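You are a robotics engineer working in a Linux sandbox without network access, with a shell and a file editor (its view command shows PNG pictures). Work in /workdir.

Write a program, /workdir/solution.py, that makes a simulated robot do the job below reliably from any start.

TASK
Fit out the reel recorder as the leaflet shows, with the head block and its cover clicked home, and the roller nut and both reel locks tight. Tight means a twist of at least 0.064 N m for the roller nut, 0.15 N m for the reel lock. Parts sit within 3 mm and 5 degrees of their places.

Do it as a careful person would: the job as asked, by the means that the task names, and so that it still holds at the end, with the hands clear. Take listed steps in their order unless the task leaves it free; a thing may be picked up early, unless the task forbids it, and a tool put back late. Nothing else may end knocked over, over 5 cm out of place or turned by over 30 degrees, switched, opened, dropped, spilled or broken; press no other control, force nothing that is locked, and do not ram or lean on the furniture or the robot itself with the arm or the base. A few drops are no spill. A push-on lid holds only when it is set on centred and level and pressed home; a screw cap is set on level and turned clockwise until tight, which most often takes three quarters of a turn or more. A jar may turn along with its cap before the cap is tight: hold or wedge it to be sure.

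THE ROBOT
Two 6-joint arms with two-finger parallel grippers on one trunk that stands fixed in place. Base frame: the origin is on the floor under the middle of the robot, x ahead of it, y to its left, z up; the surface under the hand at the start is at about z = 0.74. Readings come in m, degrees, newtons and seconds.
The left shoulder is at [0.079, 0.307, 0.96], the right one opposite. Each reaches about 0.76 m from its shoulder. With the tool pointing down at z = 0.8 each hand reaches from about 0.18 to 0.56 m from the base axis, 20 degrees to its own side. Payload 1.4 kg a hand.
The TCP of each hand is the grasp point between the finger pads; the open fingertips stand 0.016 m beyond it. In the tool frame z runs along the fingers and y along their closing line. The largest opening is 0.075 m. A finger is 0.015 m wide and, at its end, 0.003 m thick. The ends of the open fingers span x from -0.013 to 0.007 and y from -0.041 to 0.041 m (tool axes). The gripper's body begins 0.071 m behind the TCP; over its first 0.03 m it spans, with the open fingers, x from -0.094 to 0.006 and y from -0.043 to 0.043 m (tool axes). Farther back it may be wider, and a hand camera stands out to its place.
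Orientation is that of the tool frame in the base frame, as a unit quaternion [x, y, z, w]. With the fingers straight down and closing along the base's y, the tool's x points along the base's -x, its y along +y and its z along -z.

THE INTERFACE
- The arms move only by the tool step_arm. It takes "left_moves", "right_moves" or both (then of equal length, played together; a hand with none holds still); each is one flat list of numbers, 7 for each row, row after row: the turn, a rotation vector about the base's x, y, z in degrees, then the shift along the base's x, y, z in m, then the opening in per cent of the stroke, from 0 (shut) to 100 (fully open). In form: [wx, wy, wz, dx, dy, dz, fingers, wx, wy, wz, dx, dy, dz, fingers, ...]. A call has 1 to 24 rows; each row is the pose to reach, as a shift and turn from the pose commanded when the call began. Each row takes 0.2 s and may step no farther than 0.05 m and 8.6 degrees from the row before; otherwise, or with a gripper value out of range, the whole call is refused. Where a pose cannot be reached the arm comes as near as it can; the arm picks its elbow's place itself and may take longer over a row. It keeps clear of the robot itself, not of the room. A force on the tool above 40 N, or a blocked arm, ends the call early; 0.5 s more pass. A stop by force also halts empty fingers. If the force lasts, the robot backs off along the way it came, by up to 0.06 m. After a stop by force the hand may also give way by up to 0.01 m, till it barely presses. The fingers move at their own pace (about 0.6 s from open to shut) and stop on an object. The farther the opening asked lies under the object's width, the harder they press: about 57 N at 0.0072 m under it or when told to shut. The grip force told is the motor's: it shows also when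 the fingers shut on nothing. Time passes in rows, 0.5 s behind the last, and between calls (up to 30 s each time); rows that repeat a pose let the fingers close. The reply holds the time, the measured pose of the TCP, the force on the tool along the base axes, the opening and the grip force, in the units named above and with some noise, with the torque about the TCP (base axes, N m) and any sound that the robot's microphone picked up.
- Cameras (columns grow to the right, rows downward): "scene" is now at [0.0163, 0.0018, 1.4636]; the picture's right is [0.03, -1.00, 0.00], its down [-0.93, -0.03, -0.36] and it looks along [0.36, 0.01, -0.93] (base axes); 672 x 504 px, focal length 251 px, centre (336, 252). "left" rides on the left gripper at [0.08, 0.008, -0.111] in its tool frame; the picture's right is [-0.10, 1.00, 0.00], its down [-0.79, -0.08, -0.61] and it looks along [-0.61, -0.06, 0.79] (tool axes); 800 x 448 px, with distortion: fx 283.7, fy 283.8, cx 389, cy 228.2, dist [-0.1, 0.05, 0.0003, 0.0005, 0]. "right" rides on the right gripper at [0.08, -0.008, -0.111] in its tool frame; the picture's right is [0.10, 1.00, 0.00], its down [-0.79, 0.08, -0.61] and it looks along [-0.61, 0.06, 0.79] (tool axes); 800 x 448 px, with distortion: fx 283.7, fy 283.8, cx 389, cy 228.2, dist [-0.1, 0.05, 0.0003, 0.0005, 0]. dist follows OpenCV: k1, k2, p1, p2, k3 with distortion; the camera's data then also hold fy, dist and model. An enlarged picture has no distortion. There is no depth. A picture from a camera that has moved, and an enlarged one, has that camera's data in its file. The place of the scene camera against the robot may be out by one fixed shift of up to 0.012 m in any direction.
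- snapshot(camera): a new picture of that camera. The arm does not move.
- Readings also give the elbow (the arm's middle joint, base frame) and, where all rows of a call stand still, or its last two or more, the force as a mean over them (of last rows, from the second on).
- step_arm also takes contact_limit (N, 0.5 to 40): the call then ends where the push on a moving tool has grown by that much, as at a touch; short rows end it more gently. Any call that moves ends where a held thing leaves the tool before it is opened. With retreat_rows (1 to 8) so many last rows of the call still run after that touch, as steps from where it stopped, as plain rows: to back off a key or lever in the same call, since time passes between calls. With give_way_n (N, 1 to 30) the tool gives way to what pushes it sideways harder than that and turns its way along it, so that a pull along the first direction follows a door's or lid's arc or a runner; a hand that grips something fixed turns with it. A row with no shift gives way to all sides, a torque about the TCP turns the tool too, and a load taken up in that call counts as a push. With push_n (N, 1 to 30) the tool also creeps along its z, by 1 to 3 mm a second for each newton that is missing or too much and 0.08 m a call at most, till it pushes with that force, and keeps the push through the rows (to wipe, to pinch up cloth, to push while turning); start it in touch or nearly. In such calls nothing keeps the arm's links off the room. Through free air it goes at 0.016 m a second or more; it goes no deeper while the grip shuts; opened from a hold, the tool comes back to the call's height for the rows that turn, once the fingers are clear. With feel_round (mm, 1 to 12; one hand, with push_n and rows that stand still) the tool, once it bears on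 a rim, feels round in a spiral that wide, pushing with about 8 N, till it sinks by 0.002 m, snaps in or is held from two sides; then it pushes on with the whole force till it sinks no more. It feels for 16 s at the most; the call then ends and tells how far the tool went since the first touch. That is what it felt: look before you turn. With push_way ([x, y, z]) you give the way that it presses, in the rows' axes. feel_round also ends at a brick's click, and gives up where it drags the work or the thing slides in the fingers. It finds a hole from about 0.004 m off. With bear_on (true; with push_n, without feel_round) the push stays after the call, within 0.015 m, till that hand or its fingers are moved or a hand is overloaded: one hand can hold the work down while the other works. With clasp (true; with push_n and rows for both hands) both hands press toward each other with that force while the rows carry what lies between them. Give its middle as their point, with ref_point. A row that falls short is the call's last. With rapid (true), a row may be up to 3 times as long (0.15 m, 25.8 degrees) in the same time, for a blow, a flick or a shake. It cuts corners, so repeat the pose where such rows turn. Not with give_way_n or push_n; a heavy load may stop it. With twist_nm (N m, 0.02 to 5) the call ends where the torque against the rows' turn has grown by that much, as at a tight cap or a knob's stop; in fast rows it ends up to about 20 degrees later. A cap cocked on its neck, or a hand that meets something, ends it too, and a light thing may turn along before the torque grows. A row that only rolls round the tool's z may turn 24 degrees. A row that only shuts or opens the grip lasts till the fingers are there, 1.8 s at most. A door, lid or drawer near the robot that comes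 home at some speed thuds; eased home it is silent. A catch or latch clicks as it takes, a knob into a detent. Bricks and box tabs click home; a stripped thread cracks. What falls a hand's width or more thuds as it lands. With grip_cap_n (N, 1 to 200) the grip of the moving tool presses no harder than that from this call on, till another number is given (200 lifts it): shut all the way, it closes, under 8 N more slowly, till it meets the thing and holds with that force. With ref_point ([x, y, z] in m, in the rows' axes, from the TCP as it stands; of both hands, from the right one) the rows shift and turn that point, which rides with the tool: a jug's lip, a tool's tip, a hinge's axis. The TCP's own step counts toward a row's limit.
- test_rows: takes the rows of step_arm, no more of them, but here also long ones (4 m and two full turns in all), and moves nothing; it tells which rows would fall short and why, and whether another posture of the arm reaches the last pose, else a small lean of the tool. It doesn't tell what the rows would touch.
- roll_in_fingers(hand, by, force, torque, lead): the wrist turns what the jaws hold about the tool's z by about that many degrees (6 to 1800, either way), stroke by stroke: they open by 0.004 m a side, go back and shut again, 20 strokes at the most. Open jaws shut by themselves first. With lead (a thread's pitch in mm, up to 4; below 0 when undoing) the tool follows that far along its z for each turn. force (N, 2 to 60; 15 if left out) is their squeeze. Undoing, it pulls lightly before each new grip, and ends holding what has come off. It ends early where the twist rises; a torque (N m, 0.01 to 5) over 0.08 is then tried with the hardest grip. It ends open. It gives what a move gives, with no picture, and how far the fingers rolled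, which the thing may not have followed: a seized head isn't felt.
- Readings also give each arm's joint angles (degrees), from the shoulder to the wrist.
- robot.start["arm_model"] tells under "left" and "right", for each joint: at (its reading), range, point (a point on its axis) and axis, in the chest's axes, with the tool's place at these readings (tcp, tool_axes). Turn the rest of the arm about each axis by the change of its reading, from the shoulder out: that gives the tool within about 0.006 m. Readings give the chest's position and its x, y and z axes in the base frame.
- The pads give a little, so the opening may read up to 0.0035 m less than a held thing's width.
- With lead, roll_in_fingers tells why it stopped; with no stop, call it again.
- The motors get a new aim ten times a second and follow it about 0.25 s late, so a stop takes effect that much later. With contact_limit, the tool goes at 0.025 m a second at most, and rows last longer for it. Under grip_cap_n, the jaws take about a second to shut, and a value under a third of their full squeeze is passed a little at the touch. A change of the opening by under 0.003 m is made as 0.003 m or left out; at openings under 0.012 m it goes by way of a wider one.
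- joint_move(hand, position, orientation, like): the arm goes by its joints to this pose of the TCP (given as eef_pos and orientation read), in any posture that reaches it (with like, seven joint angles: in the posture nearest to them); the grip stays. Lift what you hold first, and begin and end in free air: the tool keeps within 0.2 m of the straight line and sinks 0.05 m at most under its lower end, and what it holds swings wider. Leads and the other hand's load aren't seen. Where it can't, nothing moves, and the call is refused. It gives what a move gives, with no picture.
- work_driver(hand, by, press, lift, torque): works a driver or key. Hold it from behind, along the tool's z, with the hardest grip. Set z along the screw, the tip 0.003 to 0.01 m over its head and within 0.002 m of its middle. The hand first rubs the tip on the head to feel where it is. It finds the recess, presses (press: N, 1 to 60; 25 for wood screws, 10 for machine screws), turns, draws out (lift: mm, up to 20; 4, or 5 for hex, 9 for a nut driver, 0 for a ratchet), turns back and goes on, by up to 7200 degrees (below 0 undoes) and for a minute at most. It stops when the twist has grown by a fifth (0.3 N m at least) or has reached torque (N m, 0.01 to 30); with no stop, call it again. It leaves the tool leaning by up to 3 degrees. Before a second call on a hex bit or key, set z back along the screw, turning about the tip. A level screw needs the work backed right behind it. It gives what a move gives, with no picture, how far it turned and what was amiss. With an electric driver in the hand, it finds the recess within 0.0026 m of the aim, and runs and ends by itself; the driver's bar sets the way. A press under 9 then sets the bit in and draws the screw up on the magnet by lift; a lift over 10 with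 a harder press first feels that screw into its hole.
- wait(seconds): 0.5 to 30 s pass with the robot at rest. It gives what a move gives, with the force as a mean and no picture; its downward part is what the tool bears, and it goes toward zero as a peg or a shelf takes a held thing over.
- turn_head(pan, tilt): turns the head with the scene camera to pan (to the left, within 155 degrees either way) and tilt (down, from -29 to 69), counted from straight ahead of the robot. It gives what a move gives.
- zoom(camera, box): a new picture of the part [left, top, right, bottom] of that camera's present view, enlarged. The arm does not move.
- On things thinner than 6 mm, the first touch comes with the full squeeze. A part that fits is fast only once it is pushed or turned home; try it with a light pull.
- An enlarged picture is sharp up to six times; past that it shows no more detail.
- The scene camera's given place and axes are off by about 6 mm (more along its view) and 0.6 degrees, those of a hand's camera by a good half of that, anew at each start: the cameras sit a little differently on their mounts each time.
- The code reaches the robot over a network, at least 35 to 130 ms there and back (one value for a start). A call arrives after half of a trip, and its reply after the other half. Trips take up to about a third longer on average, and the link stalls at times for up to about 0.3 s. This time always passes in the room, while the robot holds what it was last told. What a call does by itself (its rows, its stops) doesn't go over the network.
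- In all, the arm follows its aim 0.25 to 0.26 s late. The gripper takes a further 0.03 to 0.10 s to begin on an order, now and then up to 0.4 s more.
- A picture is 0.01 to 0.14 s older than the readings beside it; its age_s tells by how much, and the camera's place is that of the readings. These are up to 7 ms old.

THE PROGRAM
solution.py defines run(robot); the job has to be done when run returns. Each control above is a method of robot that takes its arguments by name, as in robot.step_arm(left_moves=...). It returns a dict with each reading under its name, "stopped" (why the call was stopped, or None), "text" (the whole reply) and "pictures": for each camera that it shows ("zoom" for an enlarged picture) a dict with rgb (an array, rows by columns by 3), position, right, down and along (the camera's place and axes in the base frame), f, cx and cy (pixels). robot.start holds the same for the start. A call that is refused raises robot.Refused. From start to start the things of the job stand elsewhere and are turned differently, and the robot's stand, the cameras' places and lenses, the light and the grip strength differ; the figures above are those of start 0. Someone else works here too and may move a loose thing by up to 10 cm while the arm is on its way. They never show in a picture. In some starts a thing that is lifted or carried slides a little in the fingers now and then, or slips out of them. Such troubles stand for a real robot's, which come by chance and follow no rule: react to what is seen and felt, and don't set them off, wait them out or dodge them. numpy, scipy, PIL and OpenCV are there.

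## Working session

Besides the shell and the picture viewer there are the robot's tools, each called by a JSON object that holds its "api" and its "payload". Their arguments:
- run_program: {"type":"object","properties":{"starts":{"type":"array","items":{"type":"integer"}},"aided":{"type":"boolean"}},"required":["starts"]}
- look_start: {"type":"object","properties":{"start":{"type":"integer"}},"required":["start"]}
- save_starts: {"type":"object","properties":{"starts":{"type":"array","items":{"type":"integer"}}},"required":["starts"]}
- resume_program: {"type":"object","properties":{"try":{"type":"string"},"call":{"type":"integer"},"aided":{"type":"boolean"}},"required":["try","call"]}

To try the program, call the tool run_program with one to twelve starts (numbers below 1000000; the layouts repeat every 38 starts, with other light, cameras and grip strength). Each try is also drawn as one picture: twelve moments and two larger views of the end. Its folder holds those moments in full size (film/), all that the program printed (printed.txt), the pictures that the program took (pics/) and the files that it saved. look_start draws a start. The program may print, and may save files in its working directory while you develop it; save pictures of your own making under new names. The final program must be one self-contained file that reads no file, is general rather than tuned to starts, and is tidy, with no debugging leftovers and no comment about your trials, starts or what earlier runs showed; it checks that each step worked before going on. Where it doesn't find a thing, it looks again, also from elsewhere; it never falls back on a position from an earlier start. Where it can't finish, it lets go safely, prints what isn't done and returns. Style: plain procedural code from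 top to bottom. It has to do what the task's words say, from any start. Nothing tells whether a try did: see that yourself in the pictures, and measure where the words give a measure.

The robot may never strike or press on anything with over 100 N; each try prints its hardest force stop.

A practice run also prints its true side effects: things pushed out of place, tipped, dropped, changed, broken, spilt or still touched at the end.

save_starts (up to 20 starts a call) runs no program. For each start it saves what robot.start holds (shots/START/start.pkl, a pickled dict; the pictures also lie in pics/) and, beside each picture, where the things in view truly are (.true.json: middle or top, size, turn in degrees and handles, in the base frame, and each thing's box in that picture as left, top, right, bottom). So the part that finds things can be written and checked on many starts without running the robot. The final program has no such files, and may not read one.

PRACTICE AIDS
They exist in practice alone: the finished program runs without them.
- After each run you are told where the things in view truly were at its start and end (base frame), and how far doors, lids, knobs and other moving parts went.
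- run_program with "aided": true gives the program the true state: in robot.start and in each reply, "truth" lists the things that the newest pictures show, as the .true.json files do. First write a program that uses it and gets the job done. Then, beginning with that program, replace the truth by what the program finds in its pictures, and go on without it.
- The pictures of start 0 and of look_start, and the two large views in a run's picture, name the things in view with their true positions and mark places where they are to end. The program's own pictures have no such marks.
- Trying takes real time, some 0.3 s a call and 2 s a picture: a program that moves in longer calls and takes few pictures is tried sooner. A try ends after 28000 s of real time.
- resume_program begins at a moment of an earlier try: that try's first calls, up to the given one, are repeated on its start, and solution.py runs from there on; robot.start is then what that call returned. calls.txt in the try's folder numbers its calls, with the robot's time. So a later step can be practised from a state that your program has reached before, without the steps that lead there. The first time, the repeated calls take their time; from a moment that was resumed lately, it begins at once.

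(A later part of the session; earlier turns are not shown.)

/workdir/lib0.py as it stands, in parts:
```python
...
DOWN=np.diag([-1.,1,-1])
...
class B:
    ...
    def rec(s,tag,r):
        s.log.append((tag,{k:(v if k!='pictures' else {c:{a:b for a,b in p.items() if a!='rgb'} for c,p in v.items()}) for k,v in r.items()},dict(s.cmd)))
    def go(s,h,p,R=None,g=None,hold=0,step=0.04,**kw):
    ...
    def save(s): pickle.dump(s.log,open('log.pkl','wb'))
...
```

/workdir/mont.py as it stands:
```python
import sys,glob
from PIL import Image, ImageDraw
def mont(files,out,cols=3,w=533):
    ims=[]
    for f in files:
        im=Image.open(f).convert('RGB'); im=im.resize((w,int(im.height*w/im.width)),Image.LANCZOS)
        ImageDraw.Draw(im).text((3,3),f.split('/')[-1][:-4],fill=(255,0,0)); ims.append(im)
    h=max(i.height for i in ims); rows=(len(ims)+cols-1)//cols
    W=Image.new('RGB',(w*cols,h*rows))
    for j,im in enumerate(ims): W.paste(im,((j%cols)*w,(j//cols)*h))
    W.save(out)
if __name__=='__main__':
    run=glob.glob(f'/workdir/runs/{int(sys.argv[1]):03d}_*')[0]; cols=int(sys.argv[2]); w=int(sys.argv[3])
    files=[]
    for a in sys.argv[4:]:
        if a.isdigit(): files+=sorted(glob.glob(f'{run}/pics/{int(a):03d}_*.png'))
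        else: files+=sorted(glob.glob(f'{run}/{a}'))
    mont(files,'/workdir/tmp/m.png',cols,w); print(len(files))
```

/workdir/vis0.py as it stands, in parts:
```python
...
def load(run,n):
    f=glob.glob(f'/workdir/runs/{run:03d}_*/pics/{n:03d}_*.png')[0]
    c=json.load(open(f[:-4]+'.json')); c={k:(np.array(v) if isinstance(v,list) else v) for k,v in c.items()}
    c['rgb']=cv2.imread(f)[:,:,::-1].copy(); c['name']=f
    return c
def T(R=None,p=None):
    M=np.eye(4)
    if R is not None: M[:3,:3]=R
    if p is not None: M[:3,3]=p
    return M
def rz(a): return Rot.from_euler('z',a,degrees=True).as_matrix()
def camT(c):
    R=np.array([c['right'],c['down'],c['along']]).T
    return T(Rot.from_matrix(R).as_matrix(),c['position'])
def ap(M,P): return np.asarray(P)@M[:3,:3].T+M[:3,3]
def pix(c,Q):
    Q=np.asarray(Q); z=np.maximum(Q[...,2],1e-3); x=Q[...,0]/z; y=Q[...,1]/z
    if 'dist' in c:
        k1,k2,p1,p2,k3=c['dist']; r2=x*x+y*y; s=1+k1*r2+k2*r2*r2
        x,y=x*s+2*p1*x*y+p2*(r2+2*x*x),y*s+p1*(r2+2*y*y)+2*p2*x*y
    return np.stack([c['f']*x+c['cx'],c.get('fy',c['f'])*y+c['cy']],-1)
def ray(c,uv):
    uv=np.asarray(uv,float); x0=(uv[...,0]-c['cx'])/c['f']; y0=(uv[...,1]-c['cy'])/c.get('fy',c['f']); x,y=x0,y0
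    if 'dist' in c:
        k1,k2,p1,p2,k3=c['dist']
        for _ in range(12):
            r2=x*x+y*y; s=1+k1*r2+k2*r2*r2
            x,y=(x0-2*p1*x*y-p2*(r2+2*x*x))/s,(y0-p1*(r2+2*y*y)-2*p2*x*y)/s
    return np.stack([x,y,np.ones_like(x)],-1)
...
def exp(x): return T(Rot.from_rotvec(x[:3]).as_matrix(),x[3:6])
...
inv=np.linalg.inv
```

View /workdir/tmp/m.png

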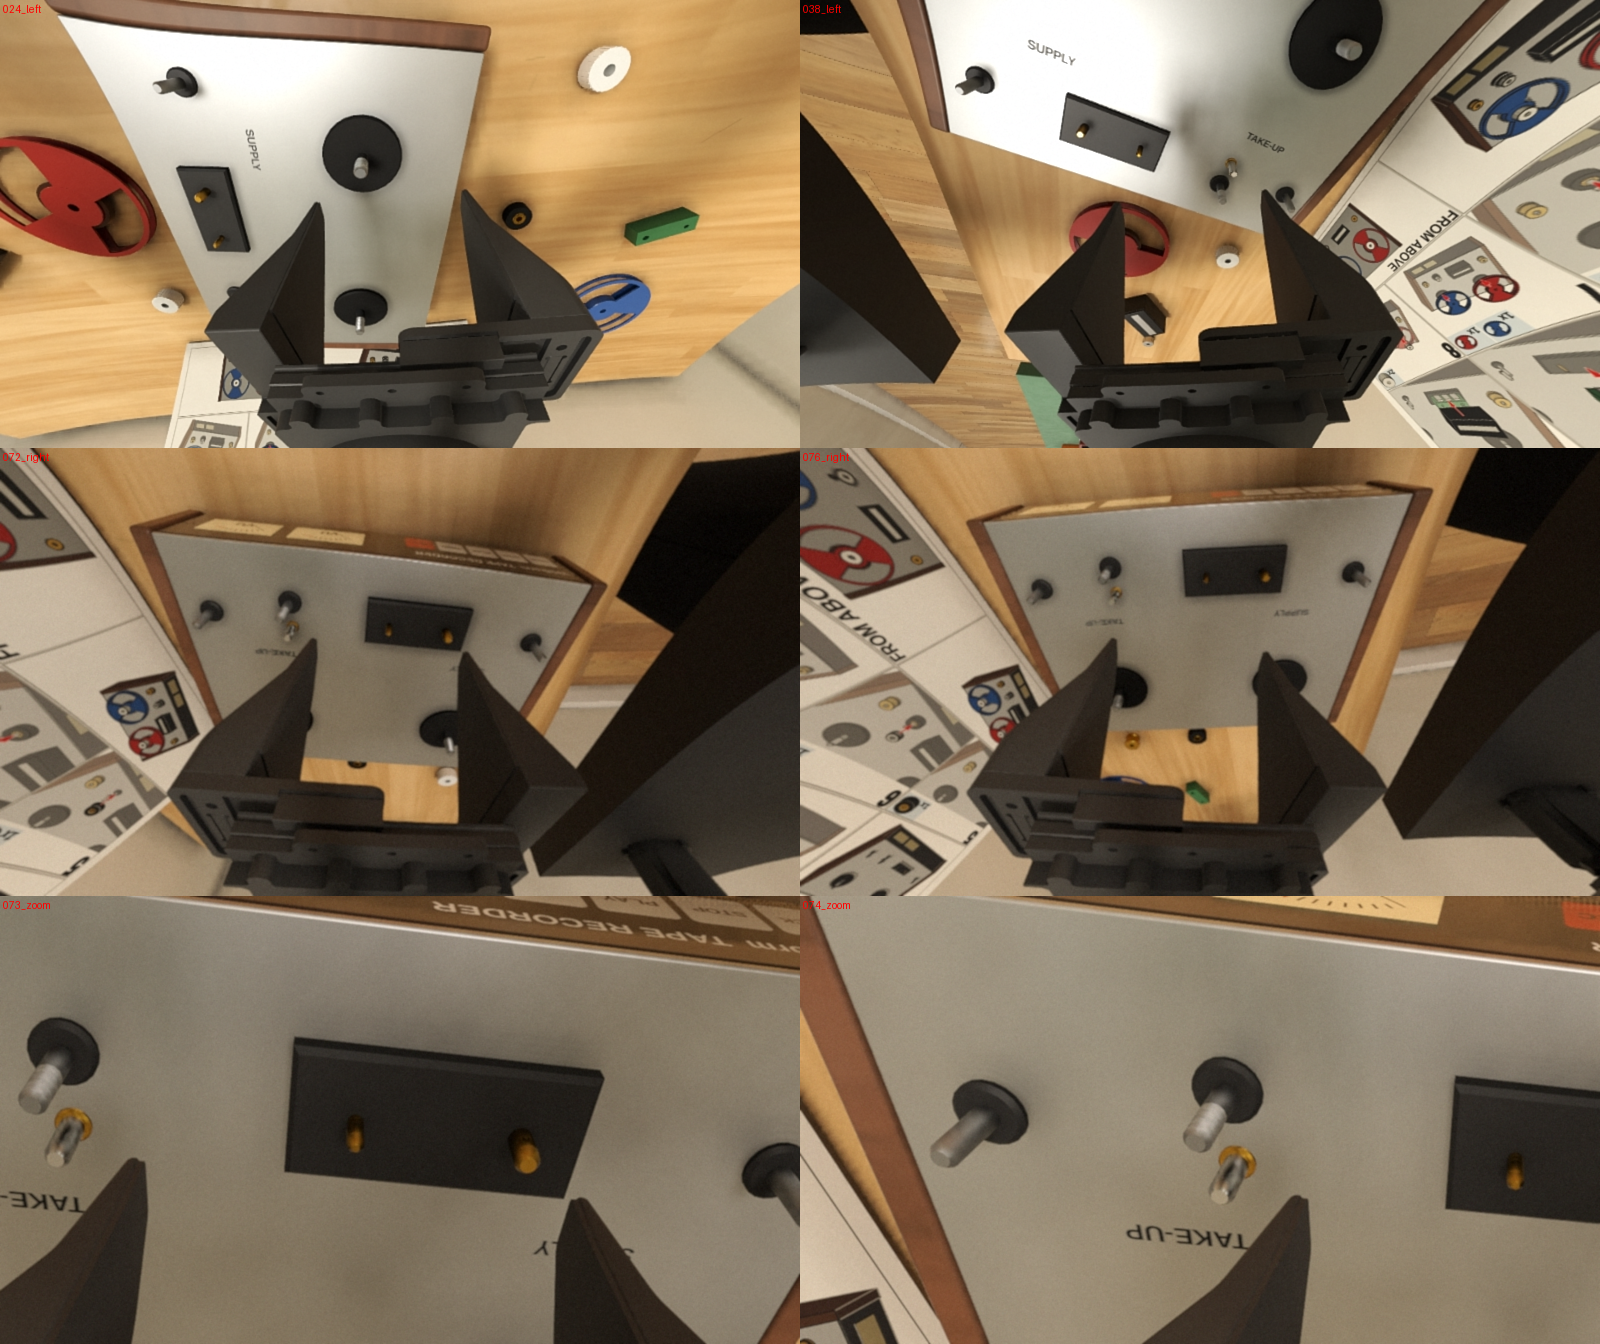

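```bash
cd /workdir; cat > tmp/ba.py <<'EOF'
import sys; sys.path.insert(0,'/workdir')
from vis0 import *
from scipy.optimize import least_squares
import pickle
np.set_printoptions(precision=2,suppress=True,linewidth=200)
def ring(x,y,r,z,n=48):
    a=np.arange(n)*2*np.pi/n; return np.c_[x+r*np.cos(a),y+r*np.sin(a),np.full(n,z)]
def rect(x,y,a,b,z): return np.array([[x-a,y-b,z],[x+a,y-b,z],[x+a,y+b,z],[x-a,y+b,z]])
P0=dict(sx=-77,sy=43,tx=77,ty=43,tr=26,th=4,g1x=-117,g1y=-62,g2x=117,g2y=-62,gr=8,gh=2,px=61,py=-74,hx=-29,hy=-66,ha=36,hb=17,hh=3,dx=141,dy=110,wz=1)
keys=list(P0)
def solids(p):
    p=dict(zip(keys,p)); S=[]
    for x,y in ((p['sx'],p['sy']),(p['tx'],p['ty'])): S.append(np.r_[ring(x,y,p['tr'],0),ring(x,y,p['tr'],p['th'])])
    for x,y in ((p['g1x'],p['g1y']),(p['g2x'],p['g2y']),(p['px'],p['py'])): S.append(np.r_[ring(x,y,p['gr'],0,24),ring(x,y,p['gr'],p['gh'],24)])
    S.append(np.r_[rect(p['hx'],p['hy'],p['ha'],p['hb'],0),rect(p['hx'],p['hy'],p['ha'],p['hb'],p['hh'])])
    S.append(rect(0,0,p['dx'],p['dy'],0))
    return [s/1000 for s in S]
def samples(c,M,S,step=6):
    out=[];off=0
    Mi=inv(M)
    for k,s in enumerate(S):
        Q=ap(Mi,s)
        if k==6: idx=[0,1,2,3]
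        elif Q[:,2].min()<0.02: off+=len(s); continue
        else: idx=cv2.convexHull((Q[:,:2]/Q[:,2:]*1e4).astype('f'),returnPoints=False).ravel()
        for i,j in zip(idx,np.roll(idx,-1)):
            L=np.linalg.norm(s[i]-s[j])*c['f']/max(0.1,(Q[i,2]+Q[j,2])/2); n=max(1,int(L/step))
            for t in (np.arange(n)+.5)/n: out.append((off+i,off+j,t,k))
        off+=len(s)
    return np.array(out)
def pts(V,sm): return V[sm[:,0].astype(int)]*(1-sm[:,2:3])+V[sm[:,1].astype(int)]*sm[:,2:3]
def find(c,M,S,rng):
    sm=samples(c,M,S); V=np.concatenate(S); P=pts(V,sm); Mi=inv(M)
    Q=ap(Mi,P); u=pix(c,Q); d=V[sm[:,1].astype(int)]-V[sm[:,0].astype(int)]
    t=pix(c,ap(Mi,P+d*1e-2))-u; t/=np.linalg.norm(t,axis=1)[:,None]+1e-12; n=np.c_[t[:,1],-t[:,0]]
    cen=np.array([s.mean(0) for s in S])[sm[:,3].astype(int)]
    w=pix(c,ap(Mi,P+(P-cen)*1e-2))-u; n*=np.sign((w*n).sum(1))[:,None]
    n[sm[:,3]==6]*=-1
    H,W=c['g'].shape; ok=(Q[:,2]>0.03)&(u[:,0]>3)&(u[:,0]<W-3)&(u[:,1]>3)&(u[:,1]<H-3)&(np.abs(Q[:,:2]/Q[:,2:]).max(1)<1.5)
    ok&=~((sm[:,3]==6)&(np.abs(d[:,0])>0.01)) | USEY
    sm,u,n,Q=sm[ok],u[ok],n[ok],Q[ok]
    R=max(2,rng*c['f']/284); s=np.arange(-R-2,R+2.01,0.5)
    xy=u[:,None]+n[:,None]*s[None,:,None]-0.5
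    pr=map_coordinates(c['g'],[xy[...,1],xy[...,0]],order=1,mode='nearest')
    g=(pr[:,3:]+pr[:,2:-1]-pr[:,1:-2]-pr[:,:-3]); ss=(s[1:-2]+s[2:-1])/2
    k=np.argmax(g[:,1:-1]*np.exp(-0.3*(ss[1:-1]/R)**2),1)+1; r=np.arange(len(k))
    a,b,cc=g[r,k-1],g[r,k],g[r,k+1]; o=ss[k]+0.5*np.clip(0.5*(a-cc)/np.minimum(a-2*b+cc,-1e-6),-1,1)
    e=u+n*o[:,None]
    dc=ray(c,e); full=pix(c['base'],dc).astype(int); full=np.clip(full,0,[799,447])
    ok=(b>15)&~c['mask'][full[:,1],full[:,0]]
    return sm[ok],e[ok],n[ok]
USEY=False
def fingermask(h):
    ns={'left':[2,5,10,13,16,20],'right':[44,48,58,52,55,62]}[h]
    m=np.max([load(4,n)['rgb'].astype(float).max(2) for n in ns],0)<110
    m=cv2.morphologyEx(m.astype('u1'),cv2.MORPH_OPEN,np.ones((3,3)));
    return cv2.dilate(m,np.ones((7,7)))>0
masks={h:fingermask(h) for h in ('left','right')}
ST=[('left',[24,25,26]),('left',[29,30,31,32]),('left',[34,35,36]),('left',[38,39,40]),('right',[66,67,68,70]),('right',[72,73,74]),('right',[76])]
REC=T(rz(-8),[0.416,0.049,0.805])
stations=[]
for h,ns in ST:
    cs=[load(4,n) for n in ns]
    for c in cs:
        c['g']=gaussian_filter(c['rgb'][...,2].astype(float),0.7); c['M']=inv(REC)@camT(c); c['base']=cs[0]; c['mask']=masks[h]
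    stations.append(cs)
def resid(c,x,V,ob):
    sm,e,n=ob; u=pix(c,ap(inv(c['M']@exp(x)),pts(V,sm))); return ((u-e)*n).sum(1)
def draw(c,x,S,ob=None):
    im=c['rgb'].copy(); M=c['M']@exp(x); sm=samples(c,M,S,3); Q=ap(inv(M),pts(np.concatenate(S),sm)); Q=Q[Q[:,2]>0.03]
    for u in pix(c,Q):
        if abs(u).max()<2000: cv2.circle(im,(int(u[0]*16-8),int(u[1]*16-8)),12,(255,0,0),-1,cv2.LINE_AA,4)
    return im
if __name__=='__main__':
    p=np.array([P0[k] for k in keys],float); S=solids(p); V=np.concatenate(S)
    X=[]
    rs=np.random.RandomState(0)
    for cs in stations:
        c=cs[0]; best=None
        for tr in range(40):
            x=np.r_[rs.randn(3)*0.05,rs.randn(3)*0.006]*(tr>0)
            for rng in (16,10,6,3):
                ob=find(c,c['M']@exp(x),S,rng)
                x=least_squares(lambda x:np.r_[resid(c,x,V,ob),x[:3]/0.03,x[3:]/0.005],x,loss='cauchy',f_scale=rng/4,max_nfev=6).x
            sc=np.exp(-resid(c,x,V,ob)**2/2).sum()
            if best is None or sc>best[0]: best=(sc,x)
        X.append(best[1]); print(best[0],np.degrees(best[1][:3]),best[1][3:]*1000)
    X=np.array(X)
    for rng in (4,3,2,1.5,1):
        S=solids(p); obs=[[find(c,c['M']@exp(x),S,rng) for c in cs] for cs,x in zip(stations,X)]
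        def f(z):
            V=np.concatenate(solids(z[:len(p)])); Xs=z[len(p):].reshape(-1,6); d=dict(zip(keys,z))
            return np.concatenate([resid(c,x,V,ob) for cs,x,os in zip(stations,Xs,obs) for c,ob in zip(cs,os)]+[(z[:len(p)]-list(P0.values()))*0.02,[(d['dx']-141)*100,(d['sy']+d['ty']-86)*10]])
        z=least_squares(f,np.r_[p,X.ravel()],loss='cauchy',f_scale=max(0.5,rng/2),x_scale=np.r_[np.ones(len(p)),np.full(X.size,1e-3)],max_nfev=20).x
        p=z[:len(p)]; X=z[len(p):].reshape(-1,6); print(rng,np.median(np.abs(f(z))))
    print({k:round(float(v),2) for k,v in zip(keys,p)})
    for x in X: print(np.degrees(x[:3]),x[3:]*1000)
    pickle.dump((p,X),open('/workdir/tmp/ba.pkl','wb'))
    S=solids(p); ims=[draw(cs[i],x,S) for cs,x,i in zip(stations,X,[0,1,1,0,1,0])]
    cv2.imwrite('/workdir/tmp/m.png',np.vstack([np.hstack(ims[i:i+2]) for i in (0,2,4)])[:,:,::-1])
EOF
time python3 tmp/ba.py
```

```text
248.77907961701015 [ 1.24  2.12 -0.79] [-1.5  -4.32  1.76]
217.0390331995676 [ 1.9   1.02 -2.15] [-5.84 -8.12 -5.7 ]
219.27180768162071 [ 2.03  1.13 -2.19] [-3.61 -7.87 -7.63]
190.40161645519123 [ 1.22  1.2  -1.54] [-1.51 -6.11 -0.11]
192.74688221226293 [-0.69  1.48 -2.14] [-4.2  -6.01 -1.66]
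185.29287793674027 [-0.84  1.56 -1.79] [-2.46 -6.86  4.82]
217.23151603308224 [-0.93  1.85 -1.67] [-4.31 -8.02  4.32]
4 0.34713439654730405
3 0.3501971632215275
2 0.3271881767849178
1.5 0.3130238222617418
1 0.2722786385852306
{'sx': -76.83, 'sy': 42.93, 'tx': 77.27, 'ty': 43.07, 'tr': 25.9, 'th': 5.08, 'g1x': -117.11, 'g1y': -62.58, 'g2x': 117.44, 'g2y': -62.25, 'gr': 7.61, 'gh': 3.29, 'px': 61.04, 'py': -74.53, 'hx': -28.08, 'hy': -66.39, 'ha': 36.23, 'hb': 17.26, 'hh': 4.97, 'dx': 141.0, 'dy': 123.74, 'wz': 1.0}
[ 1.48  1.55 -1.12] [ 0.79 -3.09  1.42]
[ 1.74  0.92 -2.4 ] [-5.18 -8.03 -6.24]
[ 2.06  1.31 -2.28] [-3.72 -7.08 -7.44]
[ 3.63  1.13 -1.62] [-1.34  1.63  3.44]
[-0.85  1.57 -2.14] [-4.73 -6.3  -1.97]
[-1.21  1.84 -1.78] [-3.75 -8.3   4.33]
[-0.97  2.01 -1.63] [-5.27 -8.2   3.99]
real	0m15.445s
user	0m22.630s
sys	0m0.184s
```

View /workdir/tmp/m.png

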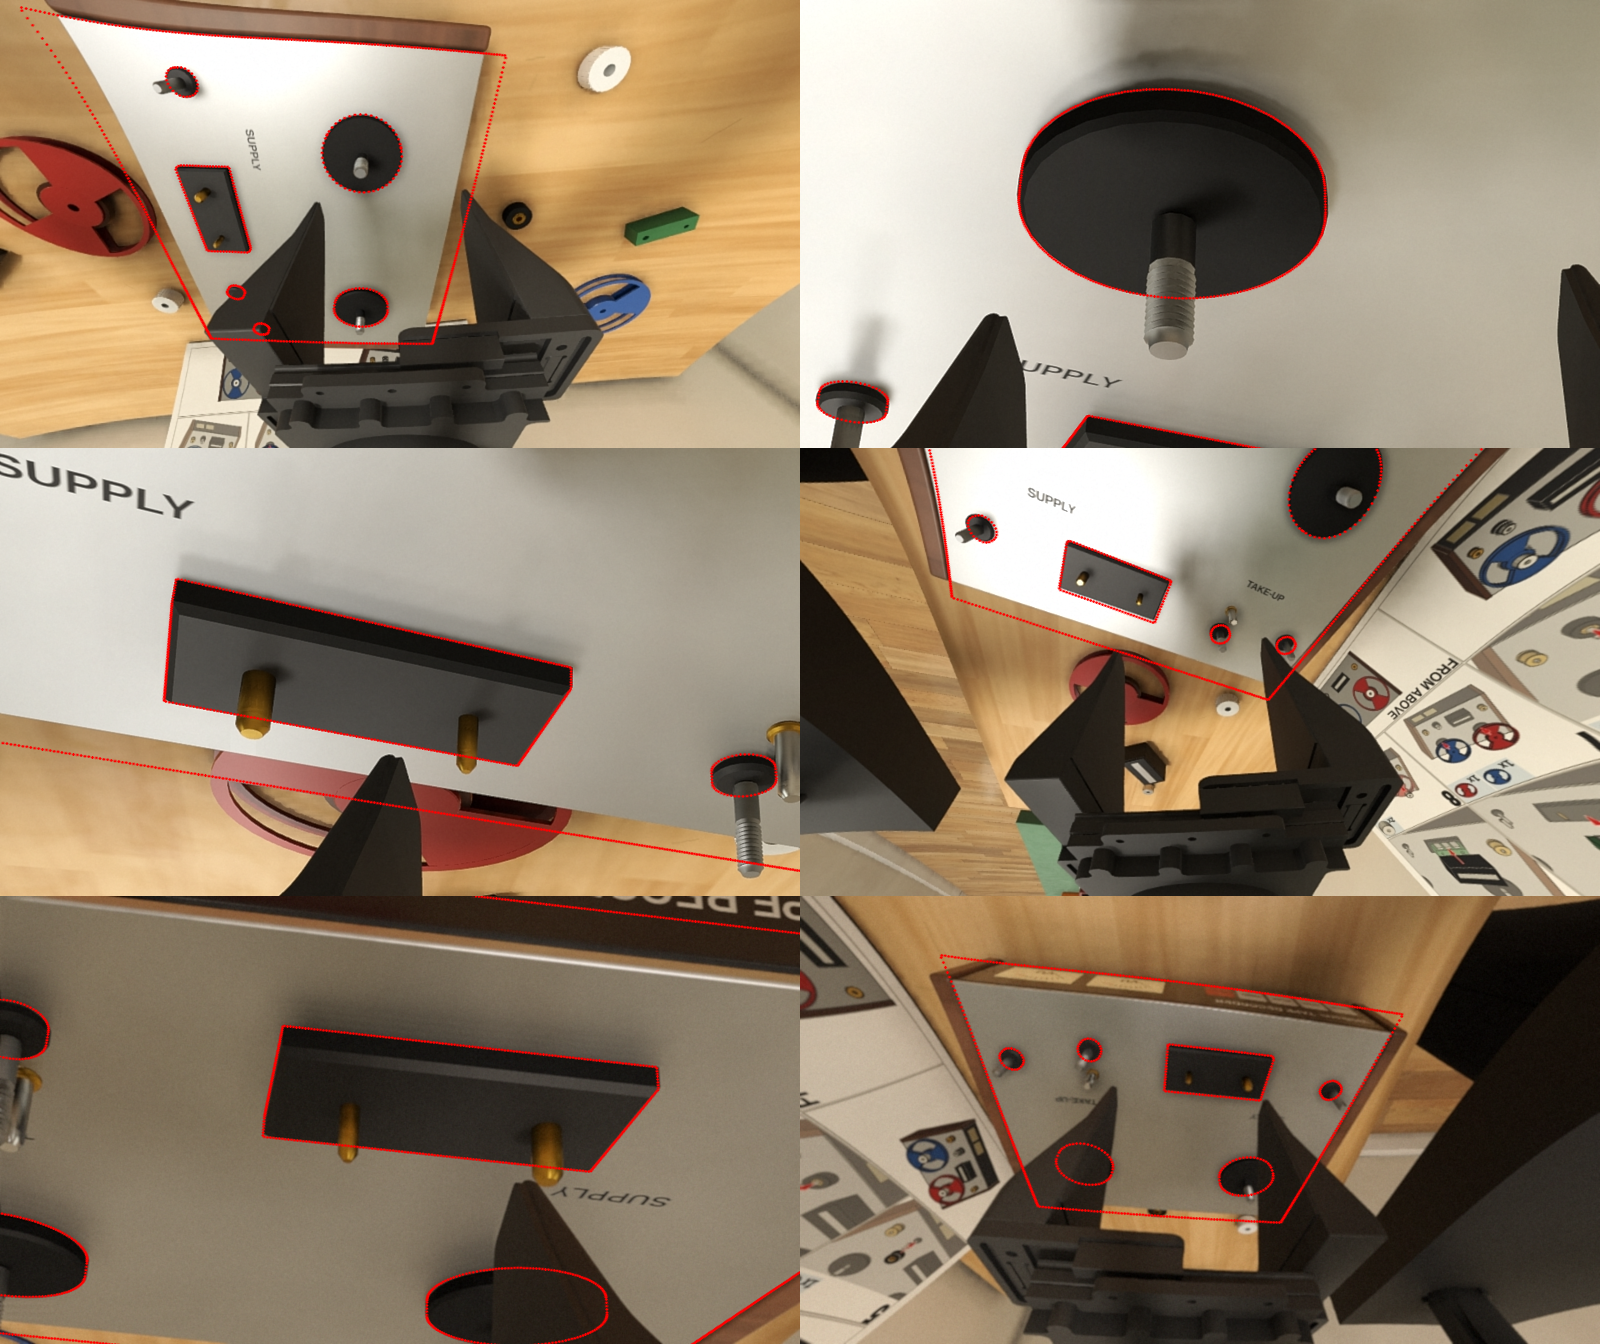

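```bash
cd /workdir; cat > tmp/prof.py <<'EOF'
import sys; sys.path.insert(0,'/workdir'); sys.path.insert(0,'/workdir/tmp')
from ba import *
p,X=pickle.load(open('/workdir/tmp/ba.pkl','rb'))
p=np.array([dict(P0,th=5,gr=7.5,gh=3.2,hx=-28,hh=5)[k] for k in keys],float); S=solids(p); V=np.concatenate(S)
for i,cs in enumerate(stations):
    x=X[i]
    if i==3: cs=cs[1:]
    for rng in (3,2,1):
        obs=[find(c,c['M']@exp(x),S,rng) for c in cs]
        f=lambda x:np.concatenate([resid(c,x,V,ob) for c,ob in zip(cs,obs)])
        x=least_squares(f,x,loss='cauchy',f_scale=0.7).x
    X[i]=x; print(np.degrees(x[:3]),x[3:]*1000,[np.round(np.median(np.abs(resid(c,x,V,ob))),2) for c,ob in zip(cs,obs)])
def side(c,x,xy,w=12,h=40,k=16):
    M=c['M']@exp(x); d=M[:2,3]-np.array(xy)/1000; d/=np.linalg.norm(d); e=np.array([-d[1],d[0]])
    a,z=np.meshgrid((np.arange(2*w*k)+.5)/k-w,h-(np.arange((h+2)*k)+.5)/k)
    P=np.stack([xy[0]+a*e[0],xy[1]+a*e[1],z],-1)/1000
    u=pix(c,ap(inv(M),P)).astype('f')-.5
    im=cv2.remap(c['rgb'],u[...,0],u[...,1],cv2.INTER_CUBIC)
    im=(255*(im/255.)**0.7).astype('u1')
    for zz in range(0,h+1):
        cv2.line(im,(0,(h-zz)*k),(40 if zz%5==0 else 15,(h-zz)*k),(255,0,0),1)
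        if zz%5==0: cv2.putText(im,str(zz),(42,(h-zz)*k+4),0,0.4,(255,0,0)); cv2.line(im,(w*k-6,(h-zz)*k),(w*k+6,(h-zz)*k),(255,0,0),1)
    for aa in range(-w,w): cv2.line(im,((aa+w)*k,0),((aa+w)*k,(h+2)*k if aa==0 else (60 if aa%2==0 else 30)),(0,0,255),1)
    el=np.degrees(np.arctan2(M[2,3]-0.02,np.linalg.norm(M[:2,3]-np.array(xy)/1000))); cv2.putText(im,'el %.0f'%el,(100,h*k),0,0.5,(0,255,0))
    return im
ims=[side(stations[1][1],X[1],(-77,43),8),side(stations[2][2],X[2],(61,-74),8),side(stations[2][2],X[2],(61,-54),8),side(stations[4][2],X[4],(117,-62),8),side(stations[2][1],X[2],(-48,-66),7),side(stations[2][1],X[2],(-8,-66),7)]
cv2.imwrite('/workdir/tmp/m.png',np.hstack(ims)[:,:,::-1])
EOF
python3 tmp/prof.py
```

```text
[ 1.39  1.81 -1.05] [-0.12 -3.45  1.24] [np.float64(0.18), np.float64(0.21), np.float64(0.25)]
[ 1.77  1.03 -2.4 ] [-5.66 -7.98 -6.09] [np.float64(0.24), np.float64(0.97), np.float64(0.68), np.float64(0.53)]
[ 2.25  1.62 -2.19] [-5.03 -6.53 -6.99] [np.float64(0.52), np.float64(0.44), np.float64(0.35)]
[ 1.8   0.74 -2.01] [ 0.32 -5.21  1.82] [np.float64(0.32), np.float64(1.75)]
[-0.83  1.55 -2.14] [-4.63 -6.07 -1.45] [np.float64(0.22), np.float64(0.67), np.float64(0.49), np.float64(0.43)]
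[-1.2   1.77 -1.8 ] [-3.43 -7.76  4.79] [np.float64(0.21), np.float64(0.29), np.float64(0.18)]
[-0.95  2.01 -1.65] [-5.16 -7.76  4.5 ] [np.float64(0.2)]
```

View /workdir/tmp/m.png

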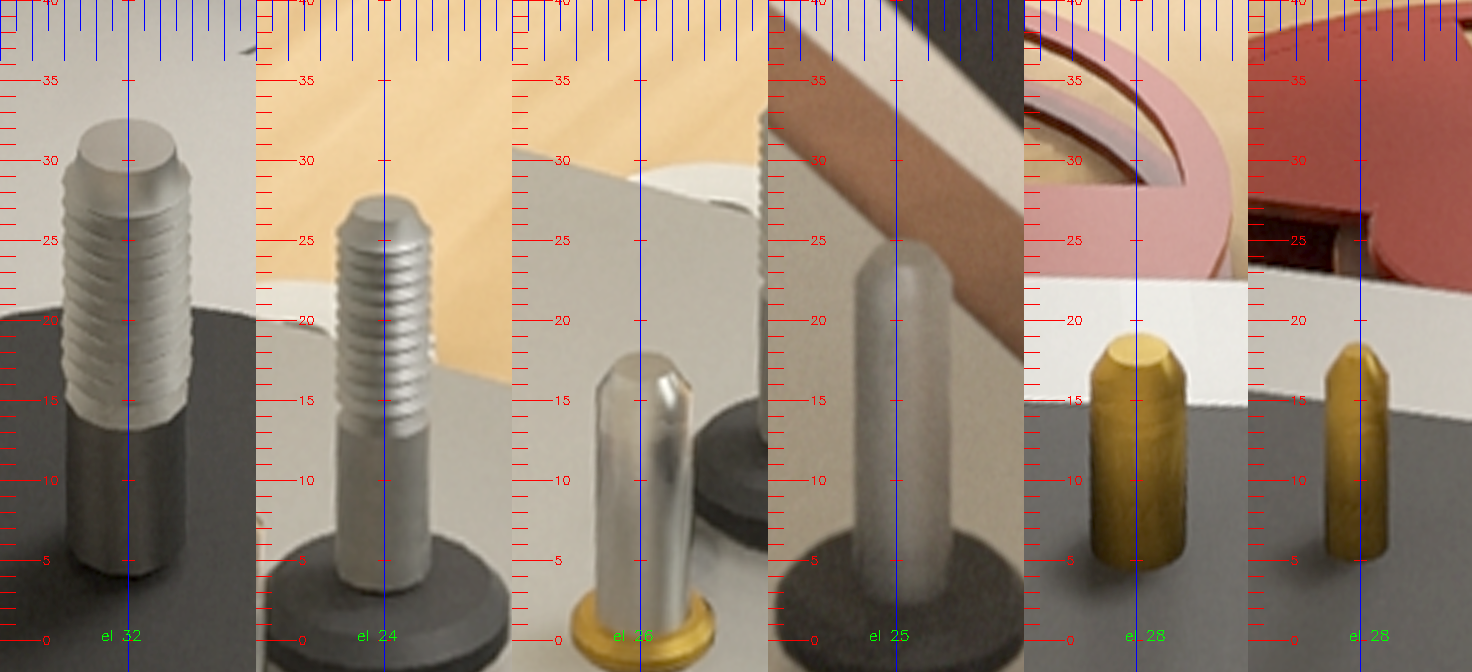

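```bash
cd /workdir
cat > solution.py <<'EOF'
import sys, os
sys.path.insert(0,'/workdir')
from lib0 import *
def run(robot):
    b=B(robot)
    p=np.array([0.36,0.09,0.87]); R=rz(-35)@DOWN
    b.go('left',p+[0,0,0.05],R,hold=0)
    b.go('left',p,R,hold=0)
    for i in range(4): b.go('left',p,R)
    robot.snapshot(camera='left')
    for ax in range(3):
        for s in [2,4,6,8,10,8,6,4,2,0,-2,-4,-6,-4,-2,0]:
            q=p.copy(); q[ax]+=s/1000
            b.go('left',q,R,hold=1)
            if s in (10,-6): b.rec('snap',robot.snapshot(camera='left'))
    b.save()
EOF
```

```text
(no output)
```

{"api": "run_program", "payload": {"starts": [0]}}

```text
start 0: the program ran to its end; ended at 53 s after 61 calls; force stops 0; side effects: none; picture: runs/005_start0/film.png
truly, at the start (base frame, m): reel recorder middle [0.416, 0.049, 0.79], turned -8.0 degrees; guide roller middle [0.553, 0.243, 0.748], turned -3.0 degrees; guide roller middle [0.387, -0.423, 0.748], turned -52.0 degrees; rubber pinch roller middle [0.453, 0.251, 0.746], turned 64.0 degrees; red tape reel middle [0.393, -0.19, 0.746], turned -130.0 degrees; empty blue reel middle [0.629, 0.41, 0.746], turned -160.0 degrees; head block middle [0.484, 0.422, 0.749], turned 107.0 degrees; head cover middle [0.451, -0.344, 0.756], turned -54.0 degrees; roller nut middle [0.473, -0.45, 0.747], turned 74.0 degrees; reel lock middle [0.315, 0.295, 0.749], turned 107.0 degrees; reel lock middle [0.534, -0.177, 0.749], turned -104.0 degrees
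truly, at the end (base frame, m): reel recorder middle [0.416, 0.049, 0.79], turned -8.0 degrees; guide roller middle [0.553, 0.243, 0.748], turned -3.0 degrees; guide roller middle [0.387, -0.423, 0.748], turned -52.0 degrees; rubber pinch roller middle [0.453, 0.251, 0.746], turned 64.0 degrees; red tape reel middle [0.393, -0.19, 0.746], turned -130.0 degrees; empty blue reel middle [0.629, 0.41, 0.746], turned -160.0 degrees; head block middle [0.484, 0.422, 0.749], turned 107.0 degrees; head cover middle [0.451, -0.344, 0.756], turned -54.0 degrees; roller nut middle [0.473, -0.45, 0.747], turned 74.0 degrees; reel lock middle [0.315, 0.295, 0.749], turned 107.0 degrees; reel lock middle [0.534, -0.177, 0.749], turned -104.0 degrees; recorder leaflet middle [0.727, 0.004, 0.873], turned -89.0 degrees
7] err mm [-0.6 -0.8 -2.2] deg [ 0.1  0.2 -0. ] F [2.3, -1.0, 0.3] [35.1, 34.3, 0.0, 85.5, 60.4, 89.9, 0.0] None []
left t 38.7 cmd [0.36  0.09  0.872] err mm [-0.6 -0.4 -3.9] deg [ 0.1  0.3 -0. ] F [0.8, -0.9, -0.7] [35.1, 34.3, 0.0, 85.5, 60.4, 89.9, 0.0] None []
left t 39.7 cmd [0.36  0.09  0.874] err mm [-1.1 -0.5 -5.7] deg [ 0.1  0.4 -0.2] F [0.0, 0.1, -1.2] [35.1, 34.3, 0.0, 85.5, 60.5, 89.9, 0.0] None []
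left t 40.7 cmd [0.36  0.09  0.876] err mm [-1.5  0.1 -7.3] deg [ 0.3  0.5 -0. ] F [-0.2, -0.7, -1.6] [35.0, 34.3, 0.0, 85.5, 60.8, 89.9, 0.0] None []
left t 41.6 cmd [0.36  0.09  0.878] err mm [-2.9  1.1 -8.9] deg [ 0.5  0.8 -0. ] F [-0.2, 0.2, -2.5] [35.1, 34.3, 0.0, 85.5, 61.2, 89.9, 0.0] None []
left t 42.6 cmd [0.36 0.09 0.88] err mm [-2.6  1.6 -9.1] deg [ 0.5  0.9 -0. ] F [-1.0, 0.6, -2.7] [35.0, 34.3, 0.0, 85.1, 61.7, 89.9, 0.0] None []
left t 43.6 cmd [0.36  0.09  0.878] err mm [-2.7  1.1 -7.1] deg [ 0.5  0.8 -0. ] F [-0.3, -0.4, -1.7] [35.1, 34.3, 0.0, 85.1, 61.7, 89.9, 0.0] None []
left t 44.6 cmd [0.36  0.09  0.876] err mm [-2.3  1.2 -5.2] deg [ 0.5  0.8 -0. ] F [0.7, -1.2, -1.4] [35.0, 34.3, 0.0, 85.1, 61.6, 89.9, 0.0] None []
left t 45.6 cmd [0.36  0.09  0.874] err mm [-2.3  0.6 -3.3] deg [ 0.5  0.8 -0. ] F [3.1, -2.6, 0.4] [35.0, 34.3, 0.0, 85.1, 61.5, 89.9, 0.0] None []
left t 46.5 cmd [0.36  0.09  0.872] err mm [-1.5  0.7 -1.7] deg [ 0.3  0.6 -0. ] F [3.7, -2.3, 0.7] [35.0, 34.3, 0.0, 85.1, 61.3, 89.9, 0.0] None []
left t 47.5 cmd [0.36 0.09 0.87] err mm [-0.9 -0.1  0.3] deg [ 0.1  0.4 -0. ] F [4.9, -2.6, 1.6] [35.0, 34.3, 0.0, 85.1, 61.1, 89.9, 0.0] None []
left t 48.5 cmd [0.36  0.09  0.868] err mm [-1.2 -0.4  0.9] deg [ 0.1  0.3 -0. ] F [3.8, -2.7, 0.8] [35.1, 34.3, 0.0, 85.4, 60.7, 89.9, 0.0] None []
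left t 49.5 cmd [0.36  0.09  0.866] err mm [ 0.1 -1.1  2.3] deg [-0.1  0.1 -0. ] F [3.2, -1.8, 1.9] [35.1, 34.3, 0.0, 85.5, 60.3, 89.9, 0.0] None []
left t 50.4 cmd [0.36  0.09  0.864] err mm [ 0.3 -1.3  3.4] deg [-0.1 -0.1 -0. ] F [3.2, -2.7, 1.9] [35.1, 34.3, 0.0, 85.7, 59.9, 89.9, 0.0] None []
left t 51.5 cmd [0.36  0.09  0.866] err mm [ 0.1 -0.9  1. ] deg [-0.1  0.  -0. ] F [0.6, -1.5, -0.1] [35.1, 34.3, 0.0, 85.8, 59.9, 89.9, 0.0] None []
left t 52.4 cmd [0.36  0.09  0.868] err mm [ 0.  -0.8 -1.1] deg [-0.1  0.  -0. ] F [0.7, -0.4, 0.6] [35.0, 34.3, 0.0, 85.8, 60.0, 89.9, 0.0] None []
left t 53.4 cmd [0.36 0.09 0.87] err mm [-0.2 -0.6 -2.9] deg [-0.1  0.1 -0. ] F [0.2, 0.0, -1.0] [35.0, 34.3, 0.0, 85.8, 60.0, 89.9, 0.0] None []
```

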